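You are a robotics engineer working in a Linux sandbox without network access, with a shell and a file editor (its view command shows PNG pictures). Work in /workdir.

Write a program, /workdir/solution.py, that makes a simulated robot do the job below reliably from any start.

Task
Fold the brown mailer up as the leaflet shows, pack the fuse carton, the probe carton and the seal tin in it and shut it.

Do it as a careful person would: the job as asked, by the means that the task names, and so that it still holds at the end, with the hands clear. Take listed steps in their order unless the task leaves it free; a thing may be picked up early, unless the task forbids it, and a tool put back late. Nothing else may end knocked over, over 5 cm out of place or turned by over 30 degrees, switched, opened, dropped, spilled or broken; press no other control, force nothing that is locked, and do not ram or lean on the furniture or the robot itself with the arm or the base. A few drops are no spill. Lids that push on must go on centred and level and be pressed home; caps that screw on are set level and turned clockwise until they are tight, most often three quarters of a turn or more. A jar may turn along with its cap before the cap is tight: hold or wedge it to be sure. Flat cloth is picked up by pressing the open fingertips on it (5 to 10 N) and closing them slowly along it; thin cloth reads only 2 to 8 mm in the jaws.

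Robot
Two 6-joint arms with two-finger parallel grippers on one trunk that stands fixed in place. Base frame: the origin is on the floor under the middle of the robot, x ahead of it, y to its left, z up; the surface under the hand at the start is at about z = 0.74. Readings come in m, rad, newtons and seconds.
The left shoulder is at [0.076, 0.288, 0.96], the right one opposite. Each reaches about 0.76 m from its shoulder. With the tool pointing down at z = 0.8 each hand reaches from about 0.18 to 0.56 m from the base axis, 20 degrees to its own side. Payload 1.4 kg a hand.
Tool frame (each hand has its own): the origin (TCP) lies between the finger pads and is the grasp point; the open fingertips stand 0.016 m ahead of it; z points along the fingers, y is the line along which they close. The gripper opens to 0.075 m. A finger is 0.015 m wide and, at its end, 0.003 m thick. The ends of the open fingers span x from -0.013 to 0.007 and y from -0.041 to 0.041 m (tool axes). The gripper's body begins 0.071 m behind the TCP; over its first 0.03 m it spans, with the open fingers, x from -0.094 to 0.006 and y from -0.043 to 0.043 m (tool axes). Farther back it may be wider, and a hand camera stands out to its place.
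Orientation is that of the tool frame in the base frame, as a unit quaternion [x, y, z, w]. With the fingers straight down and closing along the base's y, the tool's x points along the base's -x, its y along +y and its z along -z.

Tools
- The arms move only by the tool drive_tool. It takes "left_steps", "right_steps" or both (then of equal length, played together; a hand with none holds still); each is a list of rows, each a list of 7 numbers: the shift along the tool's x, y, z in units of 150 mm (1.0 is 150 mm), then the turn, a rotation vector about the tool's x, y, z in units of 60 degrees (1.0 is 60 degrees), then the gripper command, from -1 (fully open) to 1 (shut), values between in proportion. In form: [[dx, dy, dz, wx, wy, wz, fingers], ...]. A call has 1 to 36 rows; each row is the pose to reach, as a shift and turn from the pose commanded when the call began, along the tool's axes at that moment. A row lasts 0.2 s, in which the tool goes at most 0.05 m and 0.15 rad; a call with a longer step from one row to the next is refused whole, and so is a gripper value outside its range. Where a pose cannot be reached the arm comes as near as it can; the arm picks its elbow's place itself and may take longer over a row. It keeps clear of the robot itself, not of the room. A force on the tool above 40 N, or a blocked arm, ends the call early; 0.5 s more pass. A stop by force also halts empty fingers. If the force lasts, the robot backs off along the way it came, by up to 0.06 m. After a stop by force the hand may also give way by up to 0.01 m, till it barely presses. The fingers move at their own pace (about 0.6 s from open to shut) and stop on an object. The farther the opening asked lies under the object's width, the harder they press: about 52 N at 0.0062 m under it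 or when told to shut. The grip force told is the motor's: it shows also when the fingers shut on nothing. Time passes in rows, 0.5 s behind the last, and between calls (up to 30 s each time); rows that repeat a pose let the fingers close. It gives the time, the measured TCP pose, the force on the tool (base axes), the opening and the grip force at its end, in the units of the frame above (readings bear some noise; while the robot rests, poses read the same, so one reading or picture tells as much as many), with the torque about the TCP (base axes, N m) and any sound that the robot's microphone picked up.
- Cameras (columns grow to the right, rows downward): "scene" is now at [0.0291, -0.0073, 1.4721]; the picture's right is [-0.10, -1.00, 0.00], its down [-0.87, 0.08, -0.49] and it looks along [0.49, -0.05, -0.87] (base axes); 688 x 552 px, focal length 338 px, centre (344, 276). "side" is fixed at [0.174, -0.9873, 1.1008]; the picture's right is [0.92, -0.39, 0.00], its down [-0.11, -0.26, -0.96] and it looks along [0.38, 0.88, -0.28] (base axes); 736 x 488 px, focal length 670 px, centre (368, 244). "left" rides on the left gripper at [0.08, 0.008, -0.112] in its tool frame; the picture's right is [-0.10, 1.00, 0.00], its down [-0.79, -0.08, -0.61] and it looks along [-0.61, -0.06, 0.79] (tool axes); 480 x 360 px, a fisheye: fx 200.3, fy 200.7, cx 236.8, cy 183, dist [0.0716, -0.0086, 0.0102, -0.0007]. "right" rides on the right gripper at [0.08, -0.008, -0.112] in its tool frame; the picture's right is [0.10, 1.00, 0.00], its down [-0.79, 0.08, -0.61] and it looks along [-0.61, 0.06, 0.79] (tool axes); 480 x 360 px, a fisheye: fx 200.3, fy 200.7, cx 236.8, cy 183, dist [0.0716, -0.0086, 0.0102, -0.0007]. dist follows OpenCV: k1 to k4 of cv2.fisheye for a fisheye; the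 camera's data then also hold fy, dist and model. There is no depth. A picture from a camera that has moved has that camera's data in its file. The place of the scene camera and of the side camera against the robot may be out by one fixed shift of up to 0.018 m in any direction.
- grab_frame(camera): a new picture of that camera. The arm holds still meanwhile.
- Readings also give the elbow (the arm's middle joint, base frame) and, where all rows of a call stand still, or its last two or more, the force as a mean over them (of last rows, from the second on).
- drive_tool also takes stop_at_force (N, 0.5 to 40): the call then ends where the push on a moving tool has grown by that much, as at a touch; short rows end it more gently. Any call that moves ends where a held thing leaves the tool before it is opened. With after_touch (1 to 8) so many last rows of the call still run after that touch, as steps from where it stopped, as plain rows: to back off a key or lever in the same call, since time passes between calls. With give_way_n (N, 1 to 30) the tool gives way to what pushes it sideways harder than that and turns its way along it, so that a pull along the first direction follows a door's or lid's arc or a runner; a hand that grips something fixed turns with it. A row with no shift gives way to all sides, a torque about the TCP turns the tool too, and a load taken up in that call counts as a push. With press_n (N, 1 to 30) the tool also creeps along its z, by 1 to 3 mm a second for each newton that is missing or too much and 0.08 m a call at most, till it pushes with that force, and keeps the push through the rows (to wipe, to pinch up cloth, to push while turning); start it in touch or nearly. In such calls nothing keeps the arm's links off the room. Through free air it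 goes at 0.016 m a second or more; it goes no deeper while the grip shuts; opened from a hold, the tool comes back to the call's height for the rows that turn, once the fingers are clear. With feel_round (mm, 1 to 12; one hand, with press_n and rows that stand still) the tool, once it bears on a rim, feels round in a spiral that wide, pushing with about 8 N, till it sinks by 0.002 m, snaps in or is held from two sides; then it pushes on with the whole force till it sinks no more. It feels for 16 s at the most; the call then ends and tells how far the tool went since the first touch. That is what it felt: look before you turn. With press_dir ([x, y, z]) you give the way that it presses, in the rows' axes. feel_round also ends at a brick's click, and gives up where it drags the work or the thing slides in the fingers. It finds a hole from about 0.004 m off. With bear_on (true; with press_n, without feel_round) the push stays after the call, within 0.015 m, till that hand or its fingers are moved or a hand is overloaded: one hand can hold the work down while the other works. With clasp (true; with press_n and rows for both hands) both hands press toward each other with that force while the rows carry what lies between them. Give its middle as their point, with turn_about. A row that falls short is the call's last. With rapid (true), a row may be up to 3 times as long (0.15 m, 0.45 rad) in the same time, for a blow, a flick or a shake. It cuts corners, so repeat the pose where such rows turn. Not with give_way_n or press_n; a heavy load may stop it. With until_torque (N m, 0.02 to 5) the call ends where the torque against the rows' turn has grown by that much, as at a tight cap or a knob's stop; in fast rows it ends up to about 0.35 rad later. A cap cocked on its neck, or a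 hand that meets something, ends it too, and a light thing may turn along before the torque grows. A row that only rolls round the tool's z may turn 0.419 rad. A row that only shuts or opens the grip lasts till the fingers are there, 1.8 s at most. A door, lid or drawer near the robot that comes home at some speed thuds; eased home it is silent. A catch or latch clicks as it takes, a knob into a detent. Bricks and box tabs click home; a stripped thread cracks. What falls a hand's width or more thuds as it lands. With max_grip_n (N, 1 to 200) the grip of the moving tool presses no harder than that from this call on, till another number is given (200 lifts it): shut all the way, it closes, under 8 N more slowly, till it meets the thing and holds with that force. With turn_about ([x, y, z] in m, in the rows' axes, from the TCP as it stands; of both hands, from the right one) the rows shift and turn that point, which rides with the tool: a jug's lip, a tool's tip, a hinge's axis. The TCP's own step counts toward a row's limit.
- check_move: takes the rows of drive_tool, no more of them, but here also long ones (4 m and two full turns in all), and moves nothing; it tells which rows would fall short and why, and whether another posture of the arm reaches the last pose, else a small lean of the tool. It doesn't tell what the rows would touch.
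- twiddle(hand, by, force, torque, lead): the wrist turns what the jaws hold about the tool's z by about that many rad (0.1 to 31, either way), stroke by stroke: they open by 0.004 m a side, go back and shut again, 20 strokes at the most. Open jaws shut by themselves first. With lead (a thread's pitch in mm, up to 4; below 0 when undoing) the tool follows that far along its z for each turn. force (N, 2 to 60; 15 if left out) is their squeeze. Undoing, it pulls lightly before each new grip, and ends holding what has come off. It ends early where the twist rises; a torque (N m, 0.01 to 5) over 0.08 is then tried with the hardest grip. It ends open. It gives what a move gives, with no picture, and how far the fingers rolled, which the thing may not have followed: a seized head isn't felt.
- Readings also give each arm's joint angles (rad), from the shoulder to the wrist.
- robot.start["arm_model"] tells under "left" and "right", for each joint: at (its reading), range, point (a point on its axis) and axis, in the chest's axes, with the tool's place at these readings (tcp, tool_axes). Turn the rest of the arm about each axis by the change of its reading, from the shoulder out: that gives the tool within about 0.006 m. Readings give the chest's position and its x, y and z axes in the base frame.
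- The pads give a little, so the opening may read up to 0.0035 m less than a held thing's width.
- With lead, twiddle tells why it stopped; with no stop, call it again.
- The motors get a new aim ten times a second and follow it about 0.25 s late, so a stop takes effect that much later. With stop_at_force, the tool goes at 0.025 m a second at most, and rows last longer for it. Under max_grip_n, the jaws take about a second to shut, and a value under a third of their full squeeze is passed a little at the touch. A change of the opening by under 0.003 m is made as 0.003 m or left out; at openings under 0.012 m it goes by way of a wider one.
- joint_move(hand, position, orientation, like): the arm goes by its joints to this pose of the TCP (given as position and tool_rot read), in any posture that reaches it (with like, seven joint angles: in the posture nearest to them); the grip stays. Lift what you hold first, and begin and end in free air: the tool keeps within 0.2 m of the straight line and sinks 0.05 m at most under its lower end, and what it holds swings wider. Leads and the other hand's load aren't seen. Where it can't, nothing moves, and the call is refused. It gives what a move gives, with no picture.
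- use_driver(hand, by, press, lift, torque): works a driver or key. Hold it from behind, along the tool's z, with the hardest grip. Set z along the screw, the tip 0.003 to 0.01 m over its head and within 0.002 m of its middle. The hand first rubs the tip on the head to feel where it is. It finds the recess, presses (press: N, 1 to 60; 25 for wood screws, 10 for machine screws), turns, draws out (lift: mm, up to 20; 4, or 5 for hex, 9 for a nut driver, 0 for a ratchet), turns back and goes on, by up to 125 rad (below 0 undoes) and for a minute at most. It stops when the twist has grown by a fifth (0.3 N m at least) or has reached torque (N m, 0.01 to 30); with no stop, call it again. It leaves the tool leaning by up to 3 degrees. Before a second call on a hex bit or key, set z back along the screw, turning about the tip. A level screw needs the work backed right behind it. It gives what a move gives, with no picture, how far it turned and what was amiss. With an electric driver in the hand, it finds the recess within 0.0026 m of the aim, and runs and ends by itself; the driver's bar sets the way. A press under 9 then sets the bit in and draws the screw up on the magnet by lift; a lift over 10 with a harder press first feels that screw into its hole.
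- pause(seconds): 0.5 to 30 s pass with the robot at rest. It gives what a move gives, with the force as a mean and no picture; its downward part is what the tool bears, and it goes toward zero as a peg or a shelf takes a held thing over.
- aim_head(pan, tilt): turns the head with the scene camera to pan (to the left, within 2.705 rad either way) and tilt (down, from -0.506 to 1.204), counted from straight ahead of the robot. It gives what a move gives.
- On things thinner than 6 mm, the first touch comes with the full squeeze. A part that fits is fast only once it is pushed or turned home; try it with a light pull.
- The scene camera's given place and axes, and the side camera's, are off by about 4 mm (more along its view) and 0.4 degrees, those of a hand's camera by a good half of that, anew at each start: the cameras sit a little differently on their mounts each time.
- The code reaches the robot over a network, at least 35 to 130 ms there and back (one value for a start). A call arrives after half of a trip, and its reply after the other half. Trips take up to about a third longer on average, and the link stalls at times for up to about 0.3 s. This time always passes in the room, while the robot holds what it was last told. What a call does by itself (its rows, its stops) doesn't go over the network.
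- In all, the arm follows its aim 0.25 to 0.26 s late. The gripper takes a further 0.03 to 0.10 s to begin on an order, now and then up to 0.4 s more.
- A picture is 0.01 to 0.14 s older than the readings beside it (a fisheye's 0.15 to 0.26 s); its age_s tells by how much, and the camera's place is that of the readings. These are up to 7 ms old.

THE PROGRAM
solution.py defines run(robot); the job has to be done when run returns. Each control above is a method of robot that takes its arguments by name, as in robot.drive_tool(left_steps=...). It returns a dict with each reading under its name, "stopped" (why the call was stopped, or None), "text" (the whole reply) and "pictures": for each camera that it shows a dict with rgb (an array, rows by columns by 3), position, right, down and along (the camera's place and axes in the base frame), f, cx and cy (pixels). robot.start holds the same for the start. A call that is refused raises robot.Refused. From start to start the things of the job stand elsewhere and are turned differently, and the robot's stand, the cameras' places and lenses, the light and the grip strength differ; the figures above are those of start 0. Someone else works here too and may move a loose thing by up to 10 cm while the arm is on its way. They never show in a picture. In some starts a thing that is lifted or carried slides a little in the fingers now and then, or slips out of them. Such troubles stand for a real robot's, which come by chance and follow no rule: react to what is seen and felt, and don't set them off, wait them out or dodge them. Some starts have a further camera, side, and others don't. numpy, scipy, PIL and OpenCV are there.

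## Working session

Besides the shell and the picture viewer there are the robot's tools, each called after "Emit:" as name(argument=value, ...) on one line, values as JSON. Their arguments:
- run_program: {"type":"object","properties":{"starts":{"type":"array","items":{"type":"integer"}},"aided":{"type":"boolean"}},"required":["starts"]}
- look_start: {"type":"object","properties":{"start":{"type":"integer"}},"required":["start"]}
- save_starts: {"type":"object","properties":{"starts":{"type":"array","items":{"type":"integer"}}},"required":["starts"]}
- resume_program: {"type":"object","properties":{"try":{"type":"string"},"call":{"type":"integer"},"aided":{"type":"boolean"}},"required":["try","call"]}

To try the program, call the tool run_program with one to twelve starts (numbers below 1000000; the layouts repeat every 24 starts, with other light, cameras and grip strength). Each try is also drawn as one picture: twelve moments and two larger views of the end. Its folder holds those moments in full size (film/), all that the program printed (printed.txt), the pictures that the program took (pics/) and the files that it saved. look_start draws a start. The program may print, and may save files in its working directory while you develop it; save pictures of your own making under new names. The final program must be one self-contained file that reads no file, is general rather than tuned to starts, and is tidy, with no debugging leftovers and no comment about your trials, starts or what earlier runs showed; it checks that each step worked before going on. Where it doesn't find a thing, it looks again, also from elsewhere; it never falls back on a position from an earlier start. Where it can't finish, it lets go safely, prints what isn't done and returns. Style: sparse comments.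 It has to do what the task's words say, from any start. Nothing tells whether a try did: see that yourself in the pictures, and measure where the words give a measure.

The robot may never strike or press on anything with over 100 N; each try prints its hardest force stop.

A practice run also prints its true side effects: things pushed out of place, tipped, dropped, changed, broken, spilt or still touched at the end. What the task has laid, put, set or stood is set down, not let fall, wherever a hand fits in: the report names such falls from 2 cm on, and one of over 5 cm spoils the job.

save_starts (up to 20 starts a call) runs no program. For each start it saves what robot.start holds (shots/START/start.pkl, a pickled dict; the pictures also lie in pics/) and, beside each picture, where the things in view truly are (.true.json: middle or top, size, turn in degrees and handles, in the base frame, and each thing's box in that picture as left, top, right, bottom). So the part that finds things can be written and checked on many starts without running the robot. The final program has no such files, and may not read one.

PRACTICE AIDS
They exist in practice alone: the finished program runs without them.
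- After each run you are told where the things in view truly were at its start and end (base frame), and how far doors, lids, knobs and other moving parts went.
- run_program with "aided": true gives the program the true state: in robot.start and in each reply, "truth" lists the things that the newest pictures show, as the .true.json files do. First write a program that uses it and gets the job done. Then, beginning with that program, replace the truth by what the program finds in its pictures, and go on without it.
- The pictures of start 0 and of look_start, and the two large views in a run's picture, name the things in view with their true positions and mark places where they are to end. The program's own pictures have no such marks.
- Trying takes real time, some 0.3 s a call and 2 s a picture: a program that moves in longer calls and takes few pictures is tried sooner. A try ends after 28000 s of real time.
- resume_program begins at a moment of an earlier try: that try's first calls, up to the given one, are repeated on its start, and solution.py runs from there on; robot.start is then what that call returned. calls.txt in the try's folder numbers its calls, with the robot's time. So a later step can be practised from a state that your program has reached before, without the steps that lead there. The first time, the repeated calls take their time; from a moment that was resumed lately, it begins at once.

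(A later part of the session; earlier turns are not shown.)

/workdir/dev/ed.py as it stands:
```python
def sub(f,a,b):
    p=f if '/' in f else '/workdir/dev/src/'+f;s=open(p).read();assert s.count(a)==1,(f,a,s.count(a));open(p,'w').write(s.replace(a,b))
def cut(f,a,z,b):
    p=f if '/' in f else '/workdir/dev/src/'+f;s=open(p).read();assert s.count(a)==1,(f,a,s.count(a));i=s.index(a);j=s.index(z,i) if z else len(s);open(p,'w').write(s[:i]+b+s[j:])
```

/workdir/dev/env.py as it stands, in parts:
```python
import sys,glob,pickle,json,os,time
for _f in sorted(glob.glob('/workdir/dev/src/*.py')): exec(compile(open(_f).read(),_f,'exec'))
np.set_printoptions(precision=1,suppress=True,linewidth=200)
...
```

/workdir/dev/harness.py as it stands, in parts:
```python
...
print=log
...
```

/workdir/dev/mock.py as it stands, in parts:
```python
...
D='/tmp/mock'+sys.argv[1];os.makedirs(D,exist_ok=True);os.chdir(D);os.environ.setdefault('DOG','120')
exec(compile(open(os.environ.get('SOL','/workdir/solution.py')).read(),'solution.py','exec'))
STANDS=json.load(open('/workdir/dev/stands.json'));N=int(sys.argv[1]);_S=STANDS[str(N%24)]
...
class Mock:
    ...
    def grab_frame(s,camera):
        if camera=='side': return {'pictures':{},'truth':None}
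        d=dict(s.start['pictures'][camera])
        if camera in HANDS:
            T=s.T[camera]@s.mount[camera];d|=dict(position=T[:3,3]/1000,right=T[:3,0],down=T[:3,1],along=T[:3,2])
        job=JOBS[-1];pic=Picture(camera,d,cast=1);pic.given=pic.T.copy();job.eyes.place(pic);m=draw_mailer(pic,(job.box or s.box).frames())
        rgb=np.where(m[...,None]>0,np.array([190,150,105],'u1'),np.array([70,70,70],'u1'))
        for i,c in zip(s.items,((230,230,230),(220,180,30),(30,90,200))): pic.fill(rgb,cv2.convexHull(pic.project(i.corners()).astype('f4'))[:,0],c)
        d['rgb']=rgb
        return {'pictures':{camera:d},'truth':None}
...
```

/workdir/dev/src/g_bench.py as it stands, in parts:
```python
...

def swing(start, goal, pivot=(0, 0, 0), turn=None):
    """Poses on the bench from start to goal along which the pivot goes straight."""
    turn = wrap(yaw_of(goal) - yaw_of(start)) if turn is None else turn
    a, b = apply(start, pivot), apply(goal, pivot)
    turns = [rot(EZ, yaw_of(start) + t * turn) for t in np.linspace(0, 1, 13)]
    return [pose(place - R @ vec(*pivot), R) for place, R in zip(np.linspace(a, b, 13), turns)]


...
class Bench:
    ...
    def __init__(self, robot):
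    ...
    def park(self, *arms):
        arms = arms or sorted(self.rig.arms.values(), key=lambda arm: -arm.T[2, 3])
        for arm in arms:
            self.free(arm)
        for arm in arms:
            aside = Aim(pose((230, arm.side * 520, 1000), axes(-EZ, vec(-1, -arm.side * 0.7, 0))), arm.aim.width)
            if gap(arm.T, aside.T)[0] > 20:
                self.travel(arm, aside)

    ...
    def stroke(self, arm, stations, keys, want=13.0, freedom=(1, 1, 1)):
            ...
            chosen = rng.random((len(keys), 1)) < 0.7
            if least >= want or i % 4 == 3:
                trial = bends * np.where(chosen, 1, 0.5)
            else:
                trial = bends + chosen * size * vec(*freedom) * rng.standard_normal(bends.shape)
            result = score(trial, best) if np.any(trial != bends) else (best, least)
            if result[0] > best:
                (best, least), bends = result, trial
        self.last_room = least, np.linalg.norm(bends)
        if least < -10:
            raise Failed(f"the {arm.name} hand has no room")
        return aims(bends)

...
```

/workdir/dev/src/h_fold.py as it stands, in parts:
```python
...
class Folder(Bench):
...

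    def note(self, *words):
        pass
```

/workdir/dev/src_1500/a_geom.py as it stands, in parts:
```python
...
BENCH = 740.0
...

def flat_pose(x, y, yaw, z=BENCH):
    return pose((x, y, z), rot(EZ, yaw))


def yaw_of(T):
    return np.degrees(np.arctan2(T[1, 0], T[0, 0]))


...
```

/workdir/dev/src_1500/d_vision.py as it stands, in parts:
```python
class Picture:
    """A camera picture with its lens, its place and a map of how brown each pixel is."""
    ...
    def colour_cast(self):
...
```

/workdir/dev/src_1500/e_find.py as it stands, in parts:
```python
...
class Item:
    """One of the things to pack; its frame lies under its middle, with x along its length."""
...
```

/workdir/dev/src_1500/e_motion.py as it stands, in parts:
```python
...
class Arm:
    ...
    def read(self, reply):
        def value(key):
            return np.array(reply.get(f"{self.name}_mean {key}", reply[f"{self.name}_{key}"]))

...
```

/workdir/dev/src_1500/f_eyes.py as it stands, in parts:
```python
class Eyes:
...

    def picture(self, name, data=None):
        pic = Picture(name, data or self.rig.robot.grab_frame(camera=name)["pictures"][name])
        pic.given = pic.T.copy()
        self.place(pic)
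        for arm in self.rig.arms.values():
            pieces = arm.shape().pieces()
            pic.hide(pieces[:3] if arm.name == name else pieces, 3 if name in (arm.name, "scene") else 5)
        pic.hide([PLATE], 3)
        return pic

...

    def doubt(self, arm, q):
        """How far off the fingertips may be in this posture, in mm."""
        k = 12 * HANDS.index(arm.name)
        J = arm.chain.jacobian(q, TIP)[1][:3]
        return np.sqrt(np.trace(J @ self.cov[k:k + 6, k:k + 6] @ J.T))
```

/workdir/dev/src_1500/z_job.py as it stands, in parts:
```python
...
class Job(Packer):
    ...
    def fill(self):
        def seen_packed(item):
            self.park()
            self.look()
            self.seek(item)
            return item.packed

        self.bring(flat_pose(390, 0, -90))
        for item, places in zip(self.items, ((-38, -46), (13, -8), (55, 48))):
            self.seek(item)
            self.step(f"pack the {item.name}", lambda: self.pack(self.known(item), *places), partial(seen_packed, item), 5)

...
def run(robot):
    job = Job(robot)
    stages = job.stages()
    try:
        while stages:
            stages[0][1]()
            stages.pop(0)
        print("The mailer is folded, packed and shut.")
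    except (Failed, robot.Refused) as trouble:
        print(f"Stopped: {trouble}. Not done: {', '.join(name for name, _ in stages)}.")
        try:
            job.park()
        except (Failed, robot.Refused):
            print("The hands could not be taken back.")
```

```bash
cd /workdir/dev; cat src/d_vision.py src/e_find.py
```

```text
class Picture:
    """A camera picture with its lens, its place and a map of how brown each pixel is."""

    def __init__(self, name, data, cast=None):
        self.name, self.rgb = name, np.asarray(data["rgb"])
        R = Rotation.from_matrix(np.column_stack([data["right"], data["down"], data["along"]])).as_matrix()
        self.T = pose(np.array(data["position"]) * 1000, R)
        self.f = vec(data["f"], data.get("fy", data["f"]))
        self.centre = vec(data["cx"], data["cy"]) - 0.5
        self.dist = np.array(data["dist"]) if data.get("model") == "fisheye" else None
        self.size = self.rgb.shape[:2]
        self.cast = self.colour_cast() if cast is None else cast
        self.colour = cv2.GaussianBlur(self.rgb.astype(np.float32), (0, 0), 0.7) / self.cast
        r, g, b = self.colour.transpose(2, 0, 1)
        self.warmth = np.log((r + 8) / (b + 8))
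        self.brown = r - b
        self.card = (self.warmth > 0.2) & (self.warmth < 0.95) & (self.brown > 24) & (g > b) & (r > g)
        self.hidden = np.zeros(self.size, np.uint8)
        self.spread = np.diag(vec(0.8, 0.8, 0.8, 0.003, 0.003, 0.003) ** 2)

    def colour_cast(self):
        px = cv2.blur(self.rgb.astype(np.float32), (5, 5))[::3, ::3].reshape(-1, 3)
        px = px[(px.min(1) > 25) & (px.max(1) < 245)]
        tint = np.log(px / px[:, 1:2])
        cold = tint[:, 0] - tint[:, 2] <= np.percentile(tint[:, 0] - tint[:, 2], 70)
        middle = np.median(tint[cold], axis=0)
        for _ in range(8):
            apart = np.linalg.norm(tint - middle, axis=1)
            middle = tint[apart < apart.min() + 0.09].mean(0)
        return np.exp(middle).astype(np.float32)

    def bend(self, theta):
        k, t2 = self.dist, theta ** 2
        return theta * (1 + t2 * (k[0] + t2 * (k[1] + t2 * (k[2] + t2 * k[3]))))

    def project(self, P):
        C = (np.asarray(P, float) - self.T[:3, 3]) @ self.T[:3, :3]
        if self.dist is None:
            return self.centre + self.f * C[..., :2] / np.maximum(C[..., 2:], 20)
        r = np.linalg.norm(C[..., :2], axis=-1, keepdims=True) + 1e-9
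        theta = np.arctan2(r, C[..., 2:])
        return self.centre + self.f * C[..., :2] / r * (self.bend(np.minimum(theta, 1.45)) + np.maximum(theta - 1.45, 0))

    def on_plane(self, uv, z):
        xy = (np.asarray(uv, float) - self.centre) / self.f
        if self.dist is not None:
            r = np.linalg.norm(xy, axis=-1, keepdims=True) + 1e-9
            theta = r.copy()
            for _ in range(12):
                theta -= 0.7 * (self.bend(theta) - r)
            xy = xy / r * np.tan(np.minimum(theta, 1.5))
        ray = np.concatenate([xy, np.ones_like(xy[..., :1])], -1) @ self.T[:3, :3].T
        return self.T[:3, 3] + ray * (z - self.T[2, 3]) / ray[..., 2:]

    def sample(self, image, uv, outside=0):
        uv = np.asarray(uv, np.float32)
        flat = uv if uv.ndim == 3 else uv[:, None]
        out = cv2.remap(image, flat, None, cv2.INTER_LINEAR, borderValue=outside)
        return out if uv.ndim == 3 else out[:, 0]

    def fill(self, mask, uv, value=1):
        cv2.fillPoly(mask, [np.round(np.clip(uv, -3000, 3000) * 8).astype(np.int32)], value, shift=3)

    def hide(self, pieces, margin):
        mask = np.zeros(self.size, np.uint8)
        for piece in pieces:
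            P = edge_points(piece, 3)
            C = (P - self.T[:3, 3]) @ self.T[:3, :3]
            P = P[C[:, 2] > 0.1 * np.linalg.norm(C, axis=1)]
            if len(P) > 2:
                self.fill(mask, cv2.convexHull(self.project(P).astype(np.float32))[:, 0])
        self.hidden |= cv2.dilate(mask, cv2.getStructuringElement(cv2.MORPH_ELLIPSE, (2 * margin + 1,) * 2))

    def in_view(self, uv):
        ok = self.sample(self.hidden.astype(np.float32), uv, outside=1) < 0.01
        if self.dist is not None:
            ok &= np.linalg.norm((uv - self.centre) / self.f, axis=-1) < 1.12
        return ok


def draw_mailer(pic, frames):
    mask = np.zeros(pic.size, np.uint8)
    for name, F in frames.items():
        pic.fill(mask, pic.project(apply(F, RIMS[name][1])))
    return mask


def mismatch(pics, box):
    """The number of pixels in which the pictures and the model disagree."""
    frames = box.frames()
    return sum(np.count_nonzero(((draw_mailer(pic, frames) > 0) != pic.card) & (pic.hidden == 0)) for pic in pics)


def relocate(pic, box):
    """The mailer, shifted and turned to where its silhouette covers most of the card in a picture."""
    seen = np.pad(((2 * pic.card.astype(np.float32) - 1) * (pic.hidden == 0))[::2, ::2], 32)
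    best = (-np.inf, box)
    for turn in range(-42, 43, 6):
        T = box.T @ pose(R=rot(EZ, turn))
        score = cv2.matchTemplate(seen, draw_mailer(pic, box.but(T=T).frames())[::2, ::2].astype(np.float32), cv2.TM_CCORR)
        shift = 2 * (vec(*np.unravel_index(score.argmax(), score.shape))[::-1] - 32)
        T[:3, 3] = pic.on_plane(pic.project(T[:3, 3]) + shift, BENCH)
        best = max(best, (score.max(), box.but(T=T)), key=lambda pair: pair[0])
    return best[1]


def outline_points(pic, frames):
    """Points of the mailer's silhouette in a picture: place, panel, pixel and outward direction."""
    P, ahead, beyond, panel = [], [], [], []
    for i, (name, F) in enumerate(frames.items()):
        rim = RIMS[name][0]
        p, t, n = apply(F, rim[:, :3]), rim[:, 3:6] @ F[:3, :3].T, rim[:, 6:] @ F[:3, :3].T
        sight = p - pic.T[:3, 3]
        normal = np.cross(sight, t)
        normal *= np.sign(np.sum(normal * n, axis=1, keepdims=True))
        normal /= np.linalg.norm(normal, axis=1, keepdims=True) + 1e-9
        p = p + HALF * np.sign(normal @ F[:3, 2])[:, None] * F[:3, 2]
        P.append(p)
        ahead.append(p + t)
        beyond.append(p + normal)
        panel.append(np.full(len(p), i))
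    P, panel = np.vstack(P), np.concatenate(panel)
    uv = pic.project(P)
    t = pic.project(np.vstack(ahead)) - uv
    length = np.linalg.norm(t, axis=1) + 1e-9
    n = t[:, ::-1] * (1, -1) / length[:, None]
    n *= np.sign(np.sum(n * (pic.project(np.vstack(beyond)) - uv), axis=1, keepdims=True))
    mask = draw_mailer(pic, frames).astype(np.float32)
    ok = (pic.sample(mask, uv + 2 * n) < 0.3) & (pic.sample(mask, uv + 4.5 * n) < 0.3)
    ok &= pic.in_view(uv) & pic.in_view(uv + 3 * n) & pic.in_view(uv - 3 * n)
    return P[ok], panel[ok], uv[ok], n[ok], np.minimum(length[ok] * 5 / 3, 1.0)


def find_edges(pic, uv, n, reach):
    """How far along n, in pixels, the card really ends; NaN where no edge shows."""
    s = np.arange(-reach - 3, reach + 3.1, 0.5)
    where = uv[:, None] + s[None, :, None] * n[:, None]
    profile = pic.sample(pic.brown, where)
    inside, outside = profile[:, :-12], profile[:, 12:]
    slope = profile[:, 4:-8] - profile[:, 8:-4]
    good = (inside > 22) & (outside < 0.55 * inside) & (slope > 5) & pic.in_view(where)[:, 12:]
    score = np.where(good, np.minimum(slope / np.maximum(inside, 1), 1), 0) * np.exp(-0.5 * (s[6:-6] / reach) ** 2)
    k = np.clip(score.argmax(1), 2, score.shape[1] - 3)
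    rows, near = np.arange(len(k))[:, None], k[:, None] + np.arange(-2, 3)
    w = np.maximum(slope[rows, near] - 0.5 * slope[rows, near].max(1, keepdims=True), 0) + 1e-9
    return np.where(score.max(1) > 0, (s[6:-6][near] * w).sum(1) / w.sum(1), np.nan)


def twisted(T, twist, centre):
    R = expm(twist[3:])
    return pose(centre + twist[:3] - R @ centre, R) @ T


def fit_mailer(pics, guess, shift=5.0, loose=None, lift=0.05, reach=(10, 7, 5, 3, 3, 2), spread=None):
    """Moves the model, its loose creases and the cameras until the silhouettes agree.

    shift is how far the mailer may have slid, loose tells by crease how far it may have turned.
    The result carries how sure each angle is and which share of each panel's rim was met."""
    loose = loose or {}
    names, order = list(loose), list(PANELS)
    m = 6 + len(names)
    sigma = np.r_[shift, shift, lift, lift / 80, lift / 80, shift / 120, np.radians([loose[k] for k in names])]
    prior = np.zeros((m + 6 * len(pics),) * 2)
    prior[:m, :m] = np.diag(sigma ** -2.0)
    prior[m:, m:] = np.linalg.inv(block_diag(*[pic.spread for pic in pics]) if spread is None else spread)
    moved = np.array([[k in lineage(panel) for k in names] for panel in order], float).reshape(len(order), -1)
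    starts = [pic.T.copy() for pic in pics]
    x, box = np.zeros(len(prior)), guess.but()
    for r in reach:
        frames = box.frames()
        H, g = prior.copy(), -prior @ x
        met, seen = np.zeros(len(order)), np.zeros(len(order))
        for i, pic in enumerate(pics):
            P, panel, uv, n, weight = outline_points(pic, frames)
            pic.match = 0.0
            if not len(P):
                continue
            d = find_edges(pic, uv, n, r)
            found = np.isfinite(d)
            d = np.where(found, d, 0)
            grad = np.column_stack([np.sum((pic.project(P + e) - uv) * n, axis=1) for e in np.eye(3)])
            J = np.zeros((len(P), len(x)))
            J[:, :3], J[:, 3:6] = grad, np.cross(P - box.T[:3, 3], grad)
            for j, k in enumerate(names):
                point, axis = crease_line(k)
                F = frames[k]
                J[:, 6 + j] = moved[panel, j] * (np.cross(P - apply(F, point), grad) @ (F[:3, :3] @ axis))
            J[:, m + 6 * i:m + 6 * i + 6] = -np.hstack([grad, np.cross(P - pic.T[:3, 3], grad)])
            w = found * weight / (1 + (d / (0.35 * r)) ** 2) ** 2 / (0.4 + 0.25 * r) ** 2
            H += J.T @ (J * w[:, None])
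            g += J.T @ (w * d)
            pic.match = np.sum(weight * (found & (np.abs(d) < 1.5))) / max(weight.sum(), 1)
            np.add.at(seen, panel, weight)
            np.add.at(met, panel, weight * (found & (np.abs(d) < 1.5)))
        x += np.linalg.solve(H, g)
        box = guess.but({k: guess.angles[k] + np.degrees(x[6 + j]) for j, k in enumerate(names)},
                        twisted(guess.T, x[:6], guess.T[:3, 3]))
        for i, pic in enumerate(pics):
            pic.T = twisted(starts[i], x[m + 6 * i:m + 6 * i + 6], starts[i][:3, 3])
    cov = np.linalg.inv(H)
    box.camera_shift, box.camera_cov = x[m:], cov[m:, m:]
    box.doubt = {k: np.degrees(np.sqrt(cov[6 + j, 6 + j])) for j, k in enumerate(names)}
    box.met, box.seen = dict(zip(order, met)), dict(zip(order, seen))
    box.match = met.sum() / max(seen.sum(), 1)
    return box


class Plan:
    """The bench seen from above, as a grid of cells on which pictures and outlines can be compared."""

    def __init__(self, step, height=0.0, xs=(60, 1040), ys=(-800, 800)):
        self.step, self.corner = step, vec(xs[0], ys[0])
        x, y = np.meshgrid(np.arange(*xs, step), np.arange(*ys, step))
        self.points = np.stack([x, y, np.full(x.shape, BENCH + height)], -1)

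    def of(self, pic, image):
        uv = pic.project(self.points)
        return pic.sample(image.astype(np.float32), uv) * pic.in_view(uv)

    def stencil(self, outlines, yaw, radius):
        half = int(radius / self.step)
        mask = np.zeros((2 * half + 1,) * 2, np.uint8)
        for outline in outlines:
            cells = np.array(outline, float)[:, :2] @ rot(EZ, yaw)[:2, :2].T / self.step + half
            cv2.fillPoly(mask, [np.round(cells * 8).astype(np.int32)], 1, shift=3)
        return mask.astype(np.float32)

    def search(self, layers, yaws, radius, allowed=1.0):
        """The pose at which outlines cover most of their maps; each layer's mean counts toward the score."""
        best = (-np.inf, None)
        for yaw in yaws:
            score = 0.0
            for image, inside, outside in layers:
                stencil = self.stencil(inside, yaw, radius) * (1 - self.stencil(outside, yaw, radius))
                score = score + cv2.filter2D(image, -1, stencil / stencil.sum(), borderType=cv2.BORDER_CONSTANT)
            score = score * allowed
            cell = np.unravel_index(np.argmax(score), score.shape)
            best = max(best, (score[cell], flat_pose(*self.points[cell][:2], yaw)), key=lambda pair: pair[0])
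        return best


def rectangle(xs, ys):
    return [(xs[0], ys[0]), (xs[1], ys[0]), (xs[1], ys[1]), (xs[0], ys[1])]


def tones(pic):
    """Which pixels are clearly lighter than the bench, and which of these are white."""
    grey, plan = pic.colour.mean(2), Plan(8.0, 0, (320, 620), (-400, 500))
    bare = plan.of(pic, ~pic.card) > 0.99
    level = np.percentile(plan.of(pic, grey)[bare], 60) if bare.any() else np.median(grey)
    light = grey > 1.3 * level + 12
    return light, light & (np.abs(pic.warmth) < 0.19)


def find_blank(pics):
    plan = Plan(5.0)
    seen = sum(plan.of(pic, 2.0 * pic.card - 1) for pic in pics).clip(-1, 1)
    panels = [outline for _, _, _, outline in PANELS.values()]
    around = [np.array(outline) + shift for outline in panels for shift in product((-25, 25), repeat=2)]
    score, T = plan.search([(seen, panels, []), (-0.5 * seen, around, panels)], range(0, 360, 5), 360)
    return Mailer(T) if score > 0.5 else None


def find_bench(pic):
    """How near to the robot and how far to its left the bench is seen to reach."""
    light, white = tones(pic)

    def floor_lines(plan, axis):
        floor, bench = (plan.of(pic, mask & ~pic.card).sum(axis) for mask in (white, ~light))
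        return plan.points.mean(axis)[(floor > 0.4 * bench) & (floor > 70), axis]

    near = max(floor_lines(Plan(2.0, 0, (150, 380), (-350, 450)), 0), default=179) + 6
    return near, min(floor_lines(Plan(2.0, 0, (near + 30, near + 480), (400, 800)), 1), default=800) - 6


BOARD, BOARD_LEAN = (428.0, 305.0), 31.0


def on_board(points):
    return np.array([(a, b * sind(BOARD_LEAN), b * cosd(BOARD_LEAN)) for a, b in points])


def find_stand(pic):
    """The pose of the leaflet's stand: origin at the left end of its lower edge, x along that edge."""
    light, white = tones(pic)
    drawings = on_board((a + da, b + db) for a in (75, 215, 355) for b in (45, 130, 215)
                        for da, db in ((0, 0), (-18, 0), (18, 0), (0, -12), (0, 12)))
    gutters = on_board(product((10, 145, 285, 420), range(10, 260, 20)))
    margins = on_board(product(range(20, 420, 25), (6, 295)))
    before = block(range(20, 420, 25), [-10], [0])
    layers = [(cv2.GaussianBlur((2 * mask.astype(np.float32) - 1) * (pic.hidden == 0), (0, 0), 1.5), points)
              for mask, points in ((pic.card, drawings), (white, gutters), (white, margins), (~light, before))]
    best = (-np.inf, vec(720, -150, -95))
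    for step, count in ((vec(10, 10, 3), vec(22, 30, 11)), (vec(2.5, 2.5, 1), vec(6, 6, 4))):
        xs, ys, yaws = (middle + s * np.arange(-n, n + 1) for middle, s, n in zip(best[1], step, count))
        places = block(xs, ys, [BENCH])
        for yaw in yaws:
            score = sum(pic.sample(image, pic.project(places[:, None] + points @ rot(EZ, yaw).T)).mean(1) for image, points in layers)
            best = max(best, (score.max(), vec(*places[score.argmax(), :2], yaw)), key=lambda pair: pair[0])
    return flat_pose(*best[1]) if best[0] > 2 else None


def stand_balls(T):
    board = on_board(product(np.linspace(5, BOARD[0] - 5, 18), np.linspace(0, BOARD[1] - 5, 13))) + (0, 10, 0)
    return balls(apply(T, np.vstack([board, block([5], range(30, 190, 25), [0])])), 17.0)


def stand_piece(T):
    return apply(T, np.vstack([on_board(rectangle((0, BOARD[0]), (0, BOARD[1]))), block((0, BOARD[0]), [190], [0])]))


class Item:
    """One of the things to pack; its frame lies under its middle, with x along its length."""

    def __init__(self, name, size, colour):
        self.name, self.size, self.colour = name, vec(*size), colour
        self.round, self.T, self.packed = size[0] == size[1], None, False

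    def outline(self, margin=0.0):
        a, b = self.size[:2] / 2 + margin
        return np.array([(a * cosd(t), a * sind(t)) for t in range(0, 360, 15)] if self.round else rectangle((-a, a), (-b, b)))

    def corners(self, T=None):
        return apply(self.T if T is None else T, [(x, y, z) for x, y in self.outline() for z in (0, self.size[2])])

    def balls(self, T=None):
        radius = self.size[2] / 2
        ring = np.vstack([resample(self.outline(-radius + 1), 8), [(0, 0)]])
        return balls(apply(self.T if T is None else T, np.column_stack([ring, np.full(len(ring), radius)])), radius)

    def mask(self, pic):
        _, g, b = pic.colour.transpose(2, 0, 1)
        if self.colour == "white":
            return cv2.morphologyEx(tones(pic)[1].astype(np.uint8), cv2.MORPH_CLOSE, np.ones((3, 3), np.uint8)) > 0
        own = pic.warmth < -0.42 if self.colour == "blue" else (g + 8 > 1.7 * (b + 8)) & (pic.warmth > 0.7) & (g - b > 56)
        filled = np.zeros(pic.size, np.uint8)
        joined = cv2.morphologyEx(own.astype(np.uint8), cv2.MORPH_CLOSE, np.ones((5, 5), np.uint8))
        for contour in cv2.findContours(joined, cv2.RETR_EXTERNAL, cv2.CHAIN_APPROX_SIMPLE)[0]:
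            cv2.fillConvexPoly(filled, cv2.convexHull(contour), 1)
        return filled > 0


def make_items():
    return [Item("probe carton", (85, 36, 20), "white"), Item("fuse carton", (72, 44, 16), "yellow"),
            Item("seal tin", (53, 53, 16), "blue")]


def find_item(pics, item, limits, reach):
    """The pose of an item that lies flat within the bench's limits and within reach of where it was, or None."""
    plan, masks = Plan(3.0, item.size[2] - 3, *limits), [item.mask(pic) for pic in pics]
    views = sum(plan.of(pic, np.ones(pic.size)) for pic in pics)
    seen = sum(plan.of(pic, mask) for pic, mask in zip(pics, masks)) / np.maximum(views, 1)
    _, blob, sizes, _ = cv2.connectedComponentsWithStats((seen > 0.6).astype(np.uint8))
    seen *= (blob == 0) | (sizes[blob, cv2.CC_STAT_AREA] * plan.step ** 2 < 2.6 * item.size[0] * item.size[1])
    layers = [(1.3 * seen - 0.3 * np.minimum(views, 1), [item.outline()], []), (-1.6 * seen, [item.outline(22)], [item.outline(9)])]
    allowed = 1.0 if item.T is None else np.linalg.norm(plan.points - item.T[:3, 3], axis=2) < reach
    score, T = plan.search(layers, [0] if item.round else range(0, 180, 10), 85, allowed)
    if score < 0.36:
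        return None
    ways = np.array([(cosd(t), sind(t)) for t in range(0, 360, 10)])

    def extent(pic, T):
        uv = pic.project(item.corners(T))
        return uv[(uv @ ways.T).argmax(0)]

    for reach in (10.0, 6.0, 4.0):
        rows, misses = [np.diag([0.05, 0.05, 0.05])], [np.zeros(3)]
        for pic, mask in zip(pics, masks):
            near = np.zeros(pic.size, np.uint8)
            grown = apply(T, [(x, y, z) for x, y in item.outline(reach) for z in (0, item.size[2])])
            pic.fill(near, cv2.convexHull(pic.project(grown).astype(np.float32))[:, 0])
            pixels = np.argwhere(mask & (near > 0) & (pic.hidden == 0))[:, ::-1]
            if len(pixels) < 30:
                continue
            ends = extent(pic, T)
            ok = pic.in_view(ends) & pic.in_view(ends + 3 * ways)
            reached = np.sum(ends * ways, axis=1)
            nudges = [flat_pose(T[0, 3] + dx, T[1, 3] + dy, yaw_of(T) + turn) for dx, dy, turn in np.eye(3)]
            J = np.column_stack([np.sum(extent(pic, N) * ways, axis=1) - reached for N in nudges])
            miss = (pixels @ ways.T).max(0) + 0.3 - reached
            weight = ok / (1 + (miss / (0.3 * reach * np.linalg.norm(J[:, :2], axis=1).mean() + 1)) ** 2)
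            rows.append(J * weight[:, None])
            misses.append(miss * weight)
        dx, dy, turn = np.linalg.lstsq(np.vstack(rows), np.concatenate(misses), None)[0]
        T = flat_pose(T[0, 3] + dx, T[1, 3] + dy, yaw_of(T) + turn * (not item.round))
    return T
```

```bash
cd /workdir/dev; cat > /tmp/e4.py <<'EOF'
exec(open('/workdir/dev/ed.py').read())
sub('e_find.py','''[Item("probe carton", (85, 36, 20), "white"), Item("fuse carton", (72, 44, 16), "yellow"),''','''[Item("fuse carton", (72, 44, 16), "yellow"), Item("probe carton", (85, 36, 20), "white"),''')
sub('z_job.py','((-38, -46), (13, -8), (55, 48))','((-34, -42), (17, -4), (55, 48))')
sub('/workdir/dev/mock.py','((230,230,230),(220,180,30),(30,90,200))','((220,180,30),(230,230,230),(30,90,200))')
sub('z_job.py','''    except (Failed, robot.Refused) as trouble:''','''    except Exception as trouble:''')
sub('f_eyes.py','''    def picture(self, name, data=None):
        pic = Picture(name, data or self.rig.robot''','''    def picture(self, name):
        pic = Picture(name, self.rig.robot''')
sub('g_bench.py','''def swing(start, goal, pivot=(0, 0, 0), turn=None):''','''def swing(start, goal, pivot=(0, 0, 0)):''')
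sub('g_bench.py','''yaw_of(start)) if turn is None else turn''','''yaw_of(start))''')
sub('a_geom.py','''def flat_pose(x, y, yaw, z=BENCH):''','''def flat_pose(x, y, yaw, z=BENCH):''')
EOF
python3 /tmp/e4.py; cat > build.py <<'EOF'
# builds the self-contained program: python3 build.py [target]
import ast,glob,re,sys,collections
s=''.join(open(f).read() for f in sorted(glob.glob('/workdir/dev/src/*.py')))
def sub(a,b=''):
    global s
    assert s.count(a)==1,(a,s.count(a));s=s.replace(a,b)
def cut(a,z):
    global s
    assert s.count(a)==1,a;i=s.index(a);s=s[:i]+s[s.index(z,i):]
sub('        for arm in arms:\n            self.note("slid", arm)\n')
sub('\n    def note(self, *words):\n        pass\n')
s=re.sub(r'^ *self\.note\(.*\)\n','',s,flags=re.M)
sub('        self.last_room = least, np.linalg.norm(bends)\n')
cut('\n    def doubt(self, arm, q):','\n\nGRIP')
cut('    box.doubt = {','    box.match = ')
sub('    The result carries how sure each angle is and which share of each panel\'s rim was met."""','    The result carries the cameras\' shifts and the share of the outline that was met."""')
sub('met, seen = np.zeros(len(order)), np.zeros(len(order))','met = seen = 0.0')
sub('''            pic.match = np.sum(weight * (found & (np.abs(d) < 1.5))) / max(weight.sum(), 1)
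            np.add.at(seen, panel, weight)
            np.add.at(met, panel, weight * (found & (np.abs(d) < 1.5)))
''','''            agreed = np.sum(weight * (found & (np.abs(d) < 1.5)))
            pic.match = agreed / max(weight.sum(), 1)
            met, seen = met + agreed, seen + weight.sum()
''')
sub('met.sum() / max(seen.sum(), 1)','met / max(seen, 1)')
sub('def __init__(self, name, data, cast=None):','def __init__(self, name, data):')
sub('''        self.cast = self.colour_cast() if cast is None else cast
''')
sub('/ self.cast','/ self.colour_cast()')
s='"""Folds a roll-end mailer up from its flat blank, packs three things in it and shuts it."""\n'+s
assert 'note' not in s
tree=ast.parse(s)
used=collections.Counter()
for n in ast.walk(tree):
    if isinstance(n,ast.Name) and isinstance(n.ctx,ast.Load): used[n.id]+=1
    if isinstance(n,ast.Attribute) and isinstance(n.ctx,ast.Load): used[n.attr]+=1
for n in ast.walk(tree):
    names=[]
    if isinstance(n,(ast.FunctionDef,ast.ClassDef)): names=[n.name]
    if isinstance(n,ast.Name) and isinstance(n.ctx,ast.Store): names=[n.id]
    if isinstance(n,ast.Attribute) and isinstance(n.ctx,ast.Store): names=[n.attr]
    if isinstance(n,ast.alias): names=[n.asname or n.name]
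    for k in names:
        if not used[k] and k not in('_','run','__init__'): print('unused',k,n.lineno)
    if isinstance(n,ast.FunctionDef):
        loads={m.id for m in ast.walk(n) if isinstance(m,ast.Name) and isinstance(m.ctx,ast.Load)}
        for k in [a.arg for a in n.args.args]+[m.id for m in ast.walk(n) if isinstance(m,ast.Name) and isinstance(m.ctx,ast.Store)]:
            if k not in loads and k not in('_','self'): print('unused local',k,'in',n.name)
open(sys.argv[1] if len(sys.argv)>1 else '/workdir/solution.py','w').write(s)
print(len(s.splitlines()),'lines, longest',max(map(len,s.splitlines())))
EOF
python3 build.py /workdir/dev/final.py; grep -n "picture(" src/*.py | head -20; grep -n "squeeze\|Chain.*axes\b" final.py
```

```text
unused crease_length 235
unused offspring 243
unused mismatch 510
unused relocate 516
unused make_items 763
unused Rig 992
unused Eyes 1124
unused cache 3
unused permutations 5
unused on 266
unused PRESS_SPOTS 412
unused reaches 905
unused WALL 186
unused corner 632
unused squeeze 874
1775 lines, longest 136
src/f_eyes.py:12:    def picture(self, name):
src/g_bench.py:197:            fitted = self.eyes.learn([self.eyes.picture(name) for name in names], self.box)
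src/g_bench.py:202:        self.pics = pics = [self.eyes.picture(name) for name in names or ["scene"]]
src/k_pack.py:17:        pics = [self.eyes.picture(name) for name in names or ["scene"]]
src/z_job.py:49:            pic = self.eyes.picture("scene")
874:        self.width, self.squeeze = 1000 * float(value("width")), float(value("gripper_force"))
```

```bash
cd /workdir/dev; sed -i "s/'\\\\n\\\\nGRIP')/'\\\\n\\\\ndef pointing')/" build.py; python3 - <<'EOF'
exec(open('/workdir/dev/ed.py').read())
sub('e_find.py','''        self.step, self.corner = step, vec(xs[0], ys[0])''','''        self.step = step''')
sub('/workdir/dev/build.py','''sub('/ self.cast',''','''sub('self.width, self.squeeze = 1000 * float(value("width")), float(value("gripper_force"))','self.width = 1000 * float(value("width"))')
sub('/ self.cast',''')
EOF
python3 build.py /workdir/dev/final.py; awk 'length>130' final.py | wc -l; awk 'length>120' final.py | wc -l; grep -n "lift=" final.py; grep -n "flat_pose(.*,.*,.*,.*)" final.py | head
```

```text
2429 lines, longest 143
18
61
576:def fit_mailer(pics, guess, shift=5.0, loose=None, lift=0.05, reach=(10, 7, 5, 3, 3, 2), spread=None):
1660:    def astride(self, arm, wall, width, force=0.0, lift=0.0):
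83:def flat_pose(x, y, yaw, z=BENCH):
798:            nudges = [flat_pose(T[0, 3] + dx, T[1, 3] + dy, yaw_of(T) + turn) for dx, dy, turn in np.eye(3)]
805:        T = flat_pose(T[0, 3] + dx, T[1, 3] + dy, yaw_of(T) + turn * (not item.round))
2027:            if other.packed and apart(other.balls(), item.balls(self.box.T @ flat_pose(lowered_at, y, 90, height))) < -4:
2112:        return max((flat_pose(385, y, 180) for y in range(37, 120, 10)), key=lambda T: min(self.clearance(T, self.standing), 28))
```

```bash
cd /workdir/dev; awk 'length>128 && !/self.note/ {print FILENAME": "$0}' src/*.py | sed 's/src\///'
```

```text
e_find.py:             score = sum(pic.sample(image, pic.project(places[:, None] + points @ rot(EZ, yaw).T)).mean(1) for image, points in layers)
e_find.py:     layers = [(1.3 * seen - 0.3 * np.minimum(views, 1), [item.outline()], []), (-1.6 * seen, [item.outline(22)], [item.outline(9)])]
g_bench.py:         back = next((t * back for t in (1, 0.7, 0.4) if self.room(arm, aim.shifted(t * back), self.standing) > need), 0.2 * back)
g_bench.py:             shown = np.mean((np.abs(sight[:, 0]) < 1.4 * sight[:, 2]) & (np.abs(sight[:, 1] + 0.3 * sight[:, 2]) < 0.8 * sight[:, 2]))
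g_bench.py:         """For each arm a panel, a spot on it and a stance, such that the fingertips need little friction to slide the mailer."""
g_bench.py:                 if all(self.room(arm, aim, things) > 20 and arm.reaches(aim.shifted(40 * EZ)) for aim, things in zip(aims, standing)):
g_bench.py:             return need + np.linalg.norm(np.mean(places, axis=0)) / 3000 - min(np.linalg.norm(places[0] - places[-1]), 300) / 2000
g_bench.py:         forces = [pulls([hold[1] for hold in holds], sum(drag(step, *hold[:2]) for hold in holds)) for step in steps[:1] + steps]
g_bench.py:         self.rig.move({arm: [arm.aim.shifted((arm.aim.spot() - arm.spot() + arm.aim.force) * (1, 1, 0))] for arm in arms}, speed=40)
h_fold.py:             force = push * min(1, 1.75 - 1.25 * t) * (-F[:3, :3] @ vec(*PANELS[panel][2], 0) + 0.25 * min(1, 2.5 * t) * F[:3, 2])
h_fold.py:         course = [(up - 9, first - 3, second - 3)] + [(up + t * (88 - up), first + 20 * t, second + 12 * t) for t in np.linspace(0, 1, 4)]
h_fold.py:             backing = [wall.on("outer" + SIDE[m], m * (FLOOR_X + h), -8, -clear) for h in (min(place[2] - BENCH, WALL), WALL + 1)]
h_fold.py:         return aim_at(self.box.at(*place, WALL + 4 + lift), pointing(way, 38, -way), width, PALM_EDGE, -force * self.box.dir(0.1 * wall, 0, 1))
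h_fold.py:             stations.append((partial(aim_at, place, width=0.0, point=(6, 0, -4), force=force), self.around(arm, box, touched=[ear, wall])))
j_close.py:         self.rig.move({arm: [off.but(width=60.0), off.shifted(self.box.dir(0, -10, 90)).but(width=OPEN)], backer: braces[:1] * 2}, speed=40)
k_pack.py:         walls = [apply(frames[k], [(*p, 0) for p in PANELS[k][3]]) for k in ("front", "outer+", "outer-") if self.box.angles[k] > 60]
k_pack.py:                                [0] if item.round else (0, -10, 10, -22), (0, -14, 14, -26, 26), [0] if item.round else (0, -8, 8)))
k_pack.py:                     ends[lean, slide] = next((way for way in ways if all(self.room(arm, end, things) >= need - 6 for end in way)), None)
k_pack.py:             self.move(arm, way[-1].shifted(25 * EZ), way[0].shifted((way[-1].spot() - way[1].spot()) * (1, 1, 0)), max_grip_n=200)
k_pack.py:         others = np.vstack([self.standing, card_balls(self.box)] + [o.balls() for o in self.items if o is not item and o.T is not None])
z_job.py:         return max((flat_pose(385, y, 180) for y in range(37, 120, 10)), key=lambda T: min(self.clearance(T, self.standing), 28))
z_job.py:                 after, total = (cell[0] + move[0], cell[1] + move[1], (cell[2] + move[2] + 24) % 48 - 24), cost + toll * length(move)
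z_job.py:                 self.step(f"set the {item.name} aside", lambda: self.set_aside(self.known(item), zone), partial(seen_clear, item), 5)
z_job.py:         last = next((i for i, T in enumerate(course) if np.linalg.norm(shifts[i]) > 200 or gap(start, T)[1] > 62), len(course)) - 1
z_job.py:                 self.hold_wall(self.rig.right if self.box.angles["outer-"] < 80 < self.box.angles["outer+"] else self.rig.left, 0, goal)
z_job.py:             guesses = [{outer: 88, top: 72, inner: 105}] + [{outer: a, top: b, inner: c} for a in (35, 43, 51, 59) for b, c in folds]
z_job.py:             guesses = [{"lid": a, "tuck": b} for a, b in ((20, 60), (32, 60), (42, 60), (50, 68), (60, 105), (70, 102), (80, 96))]
```

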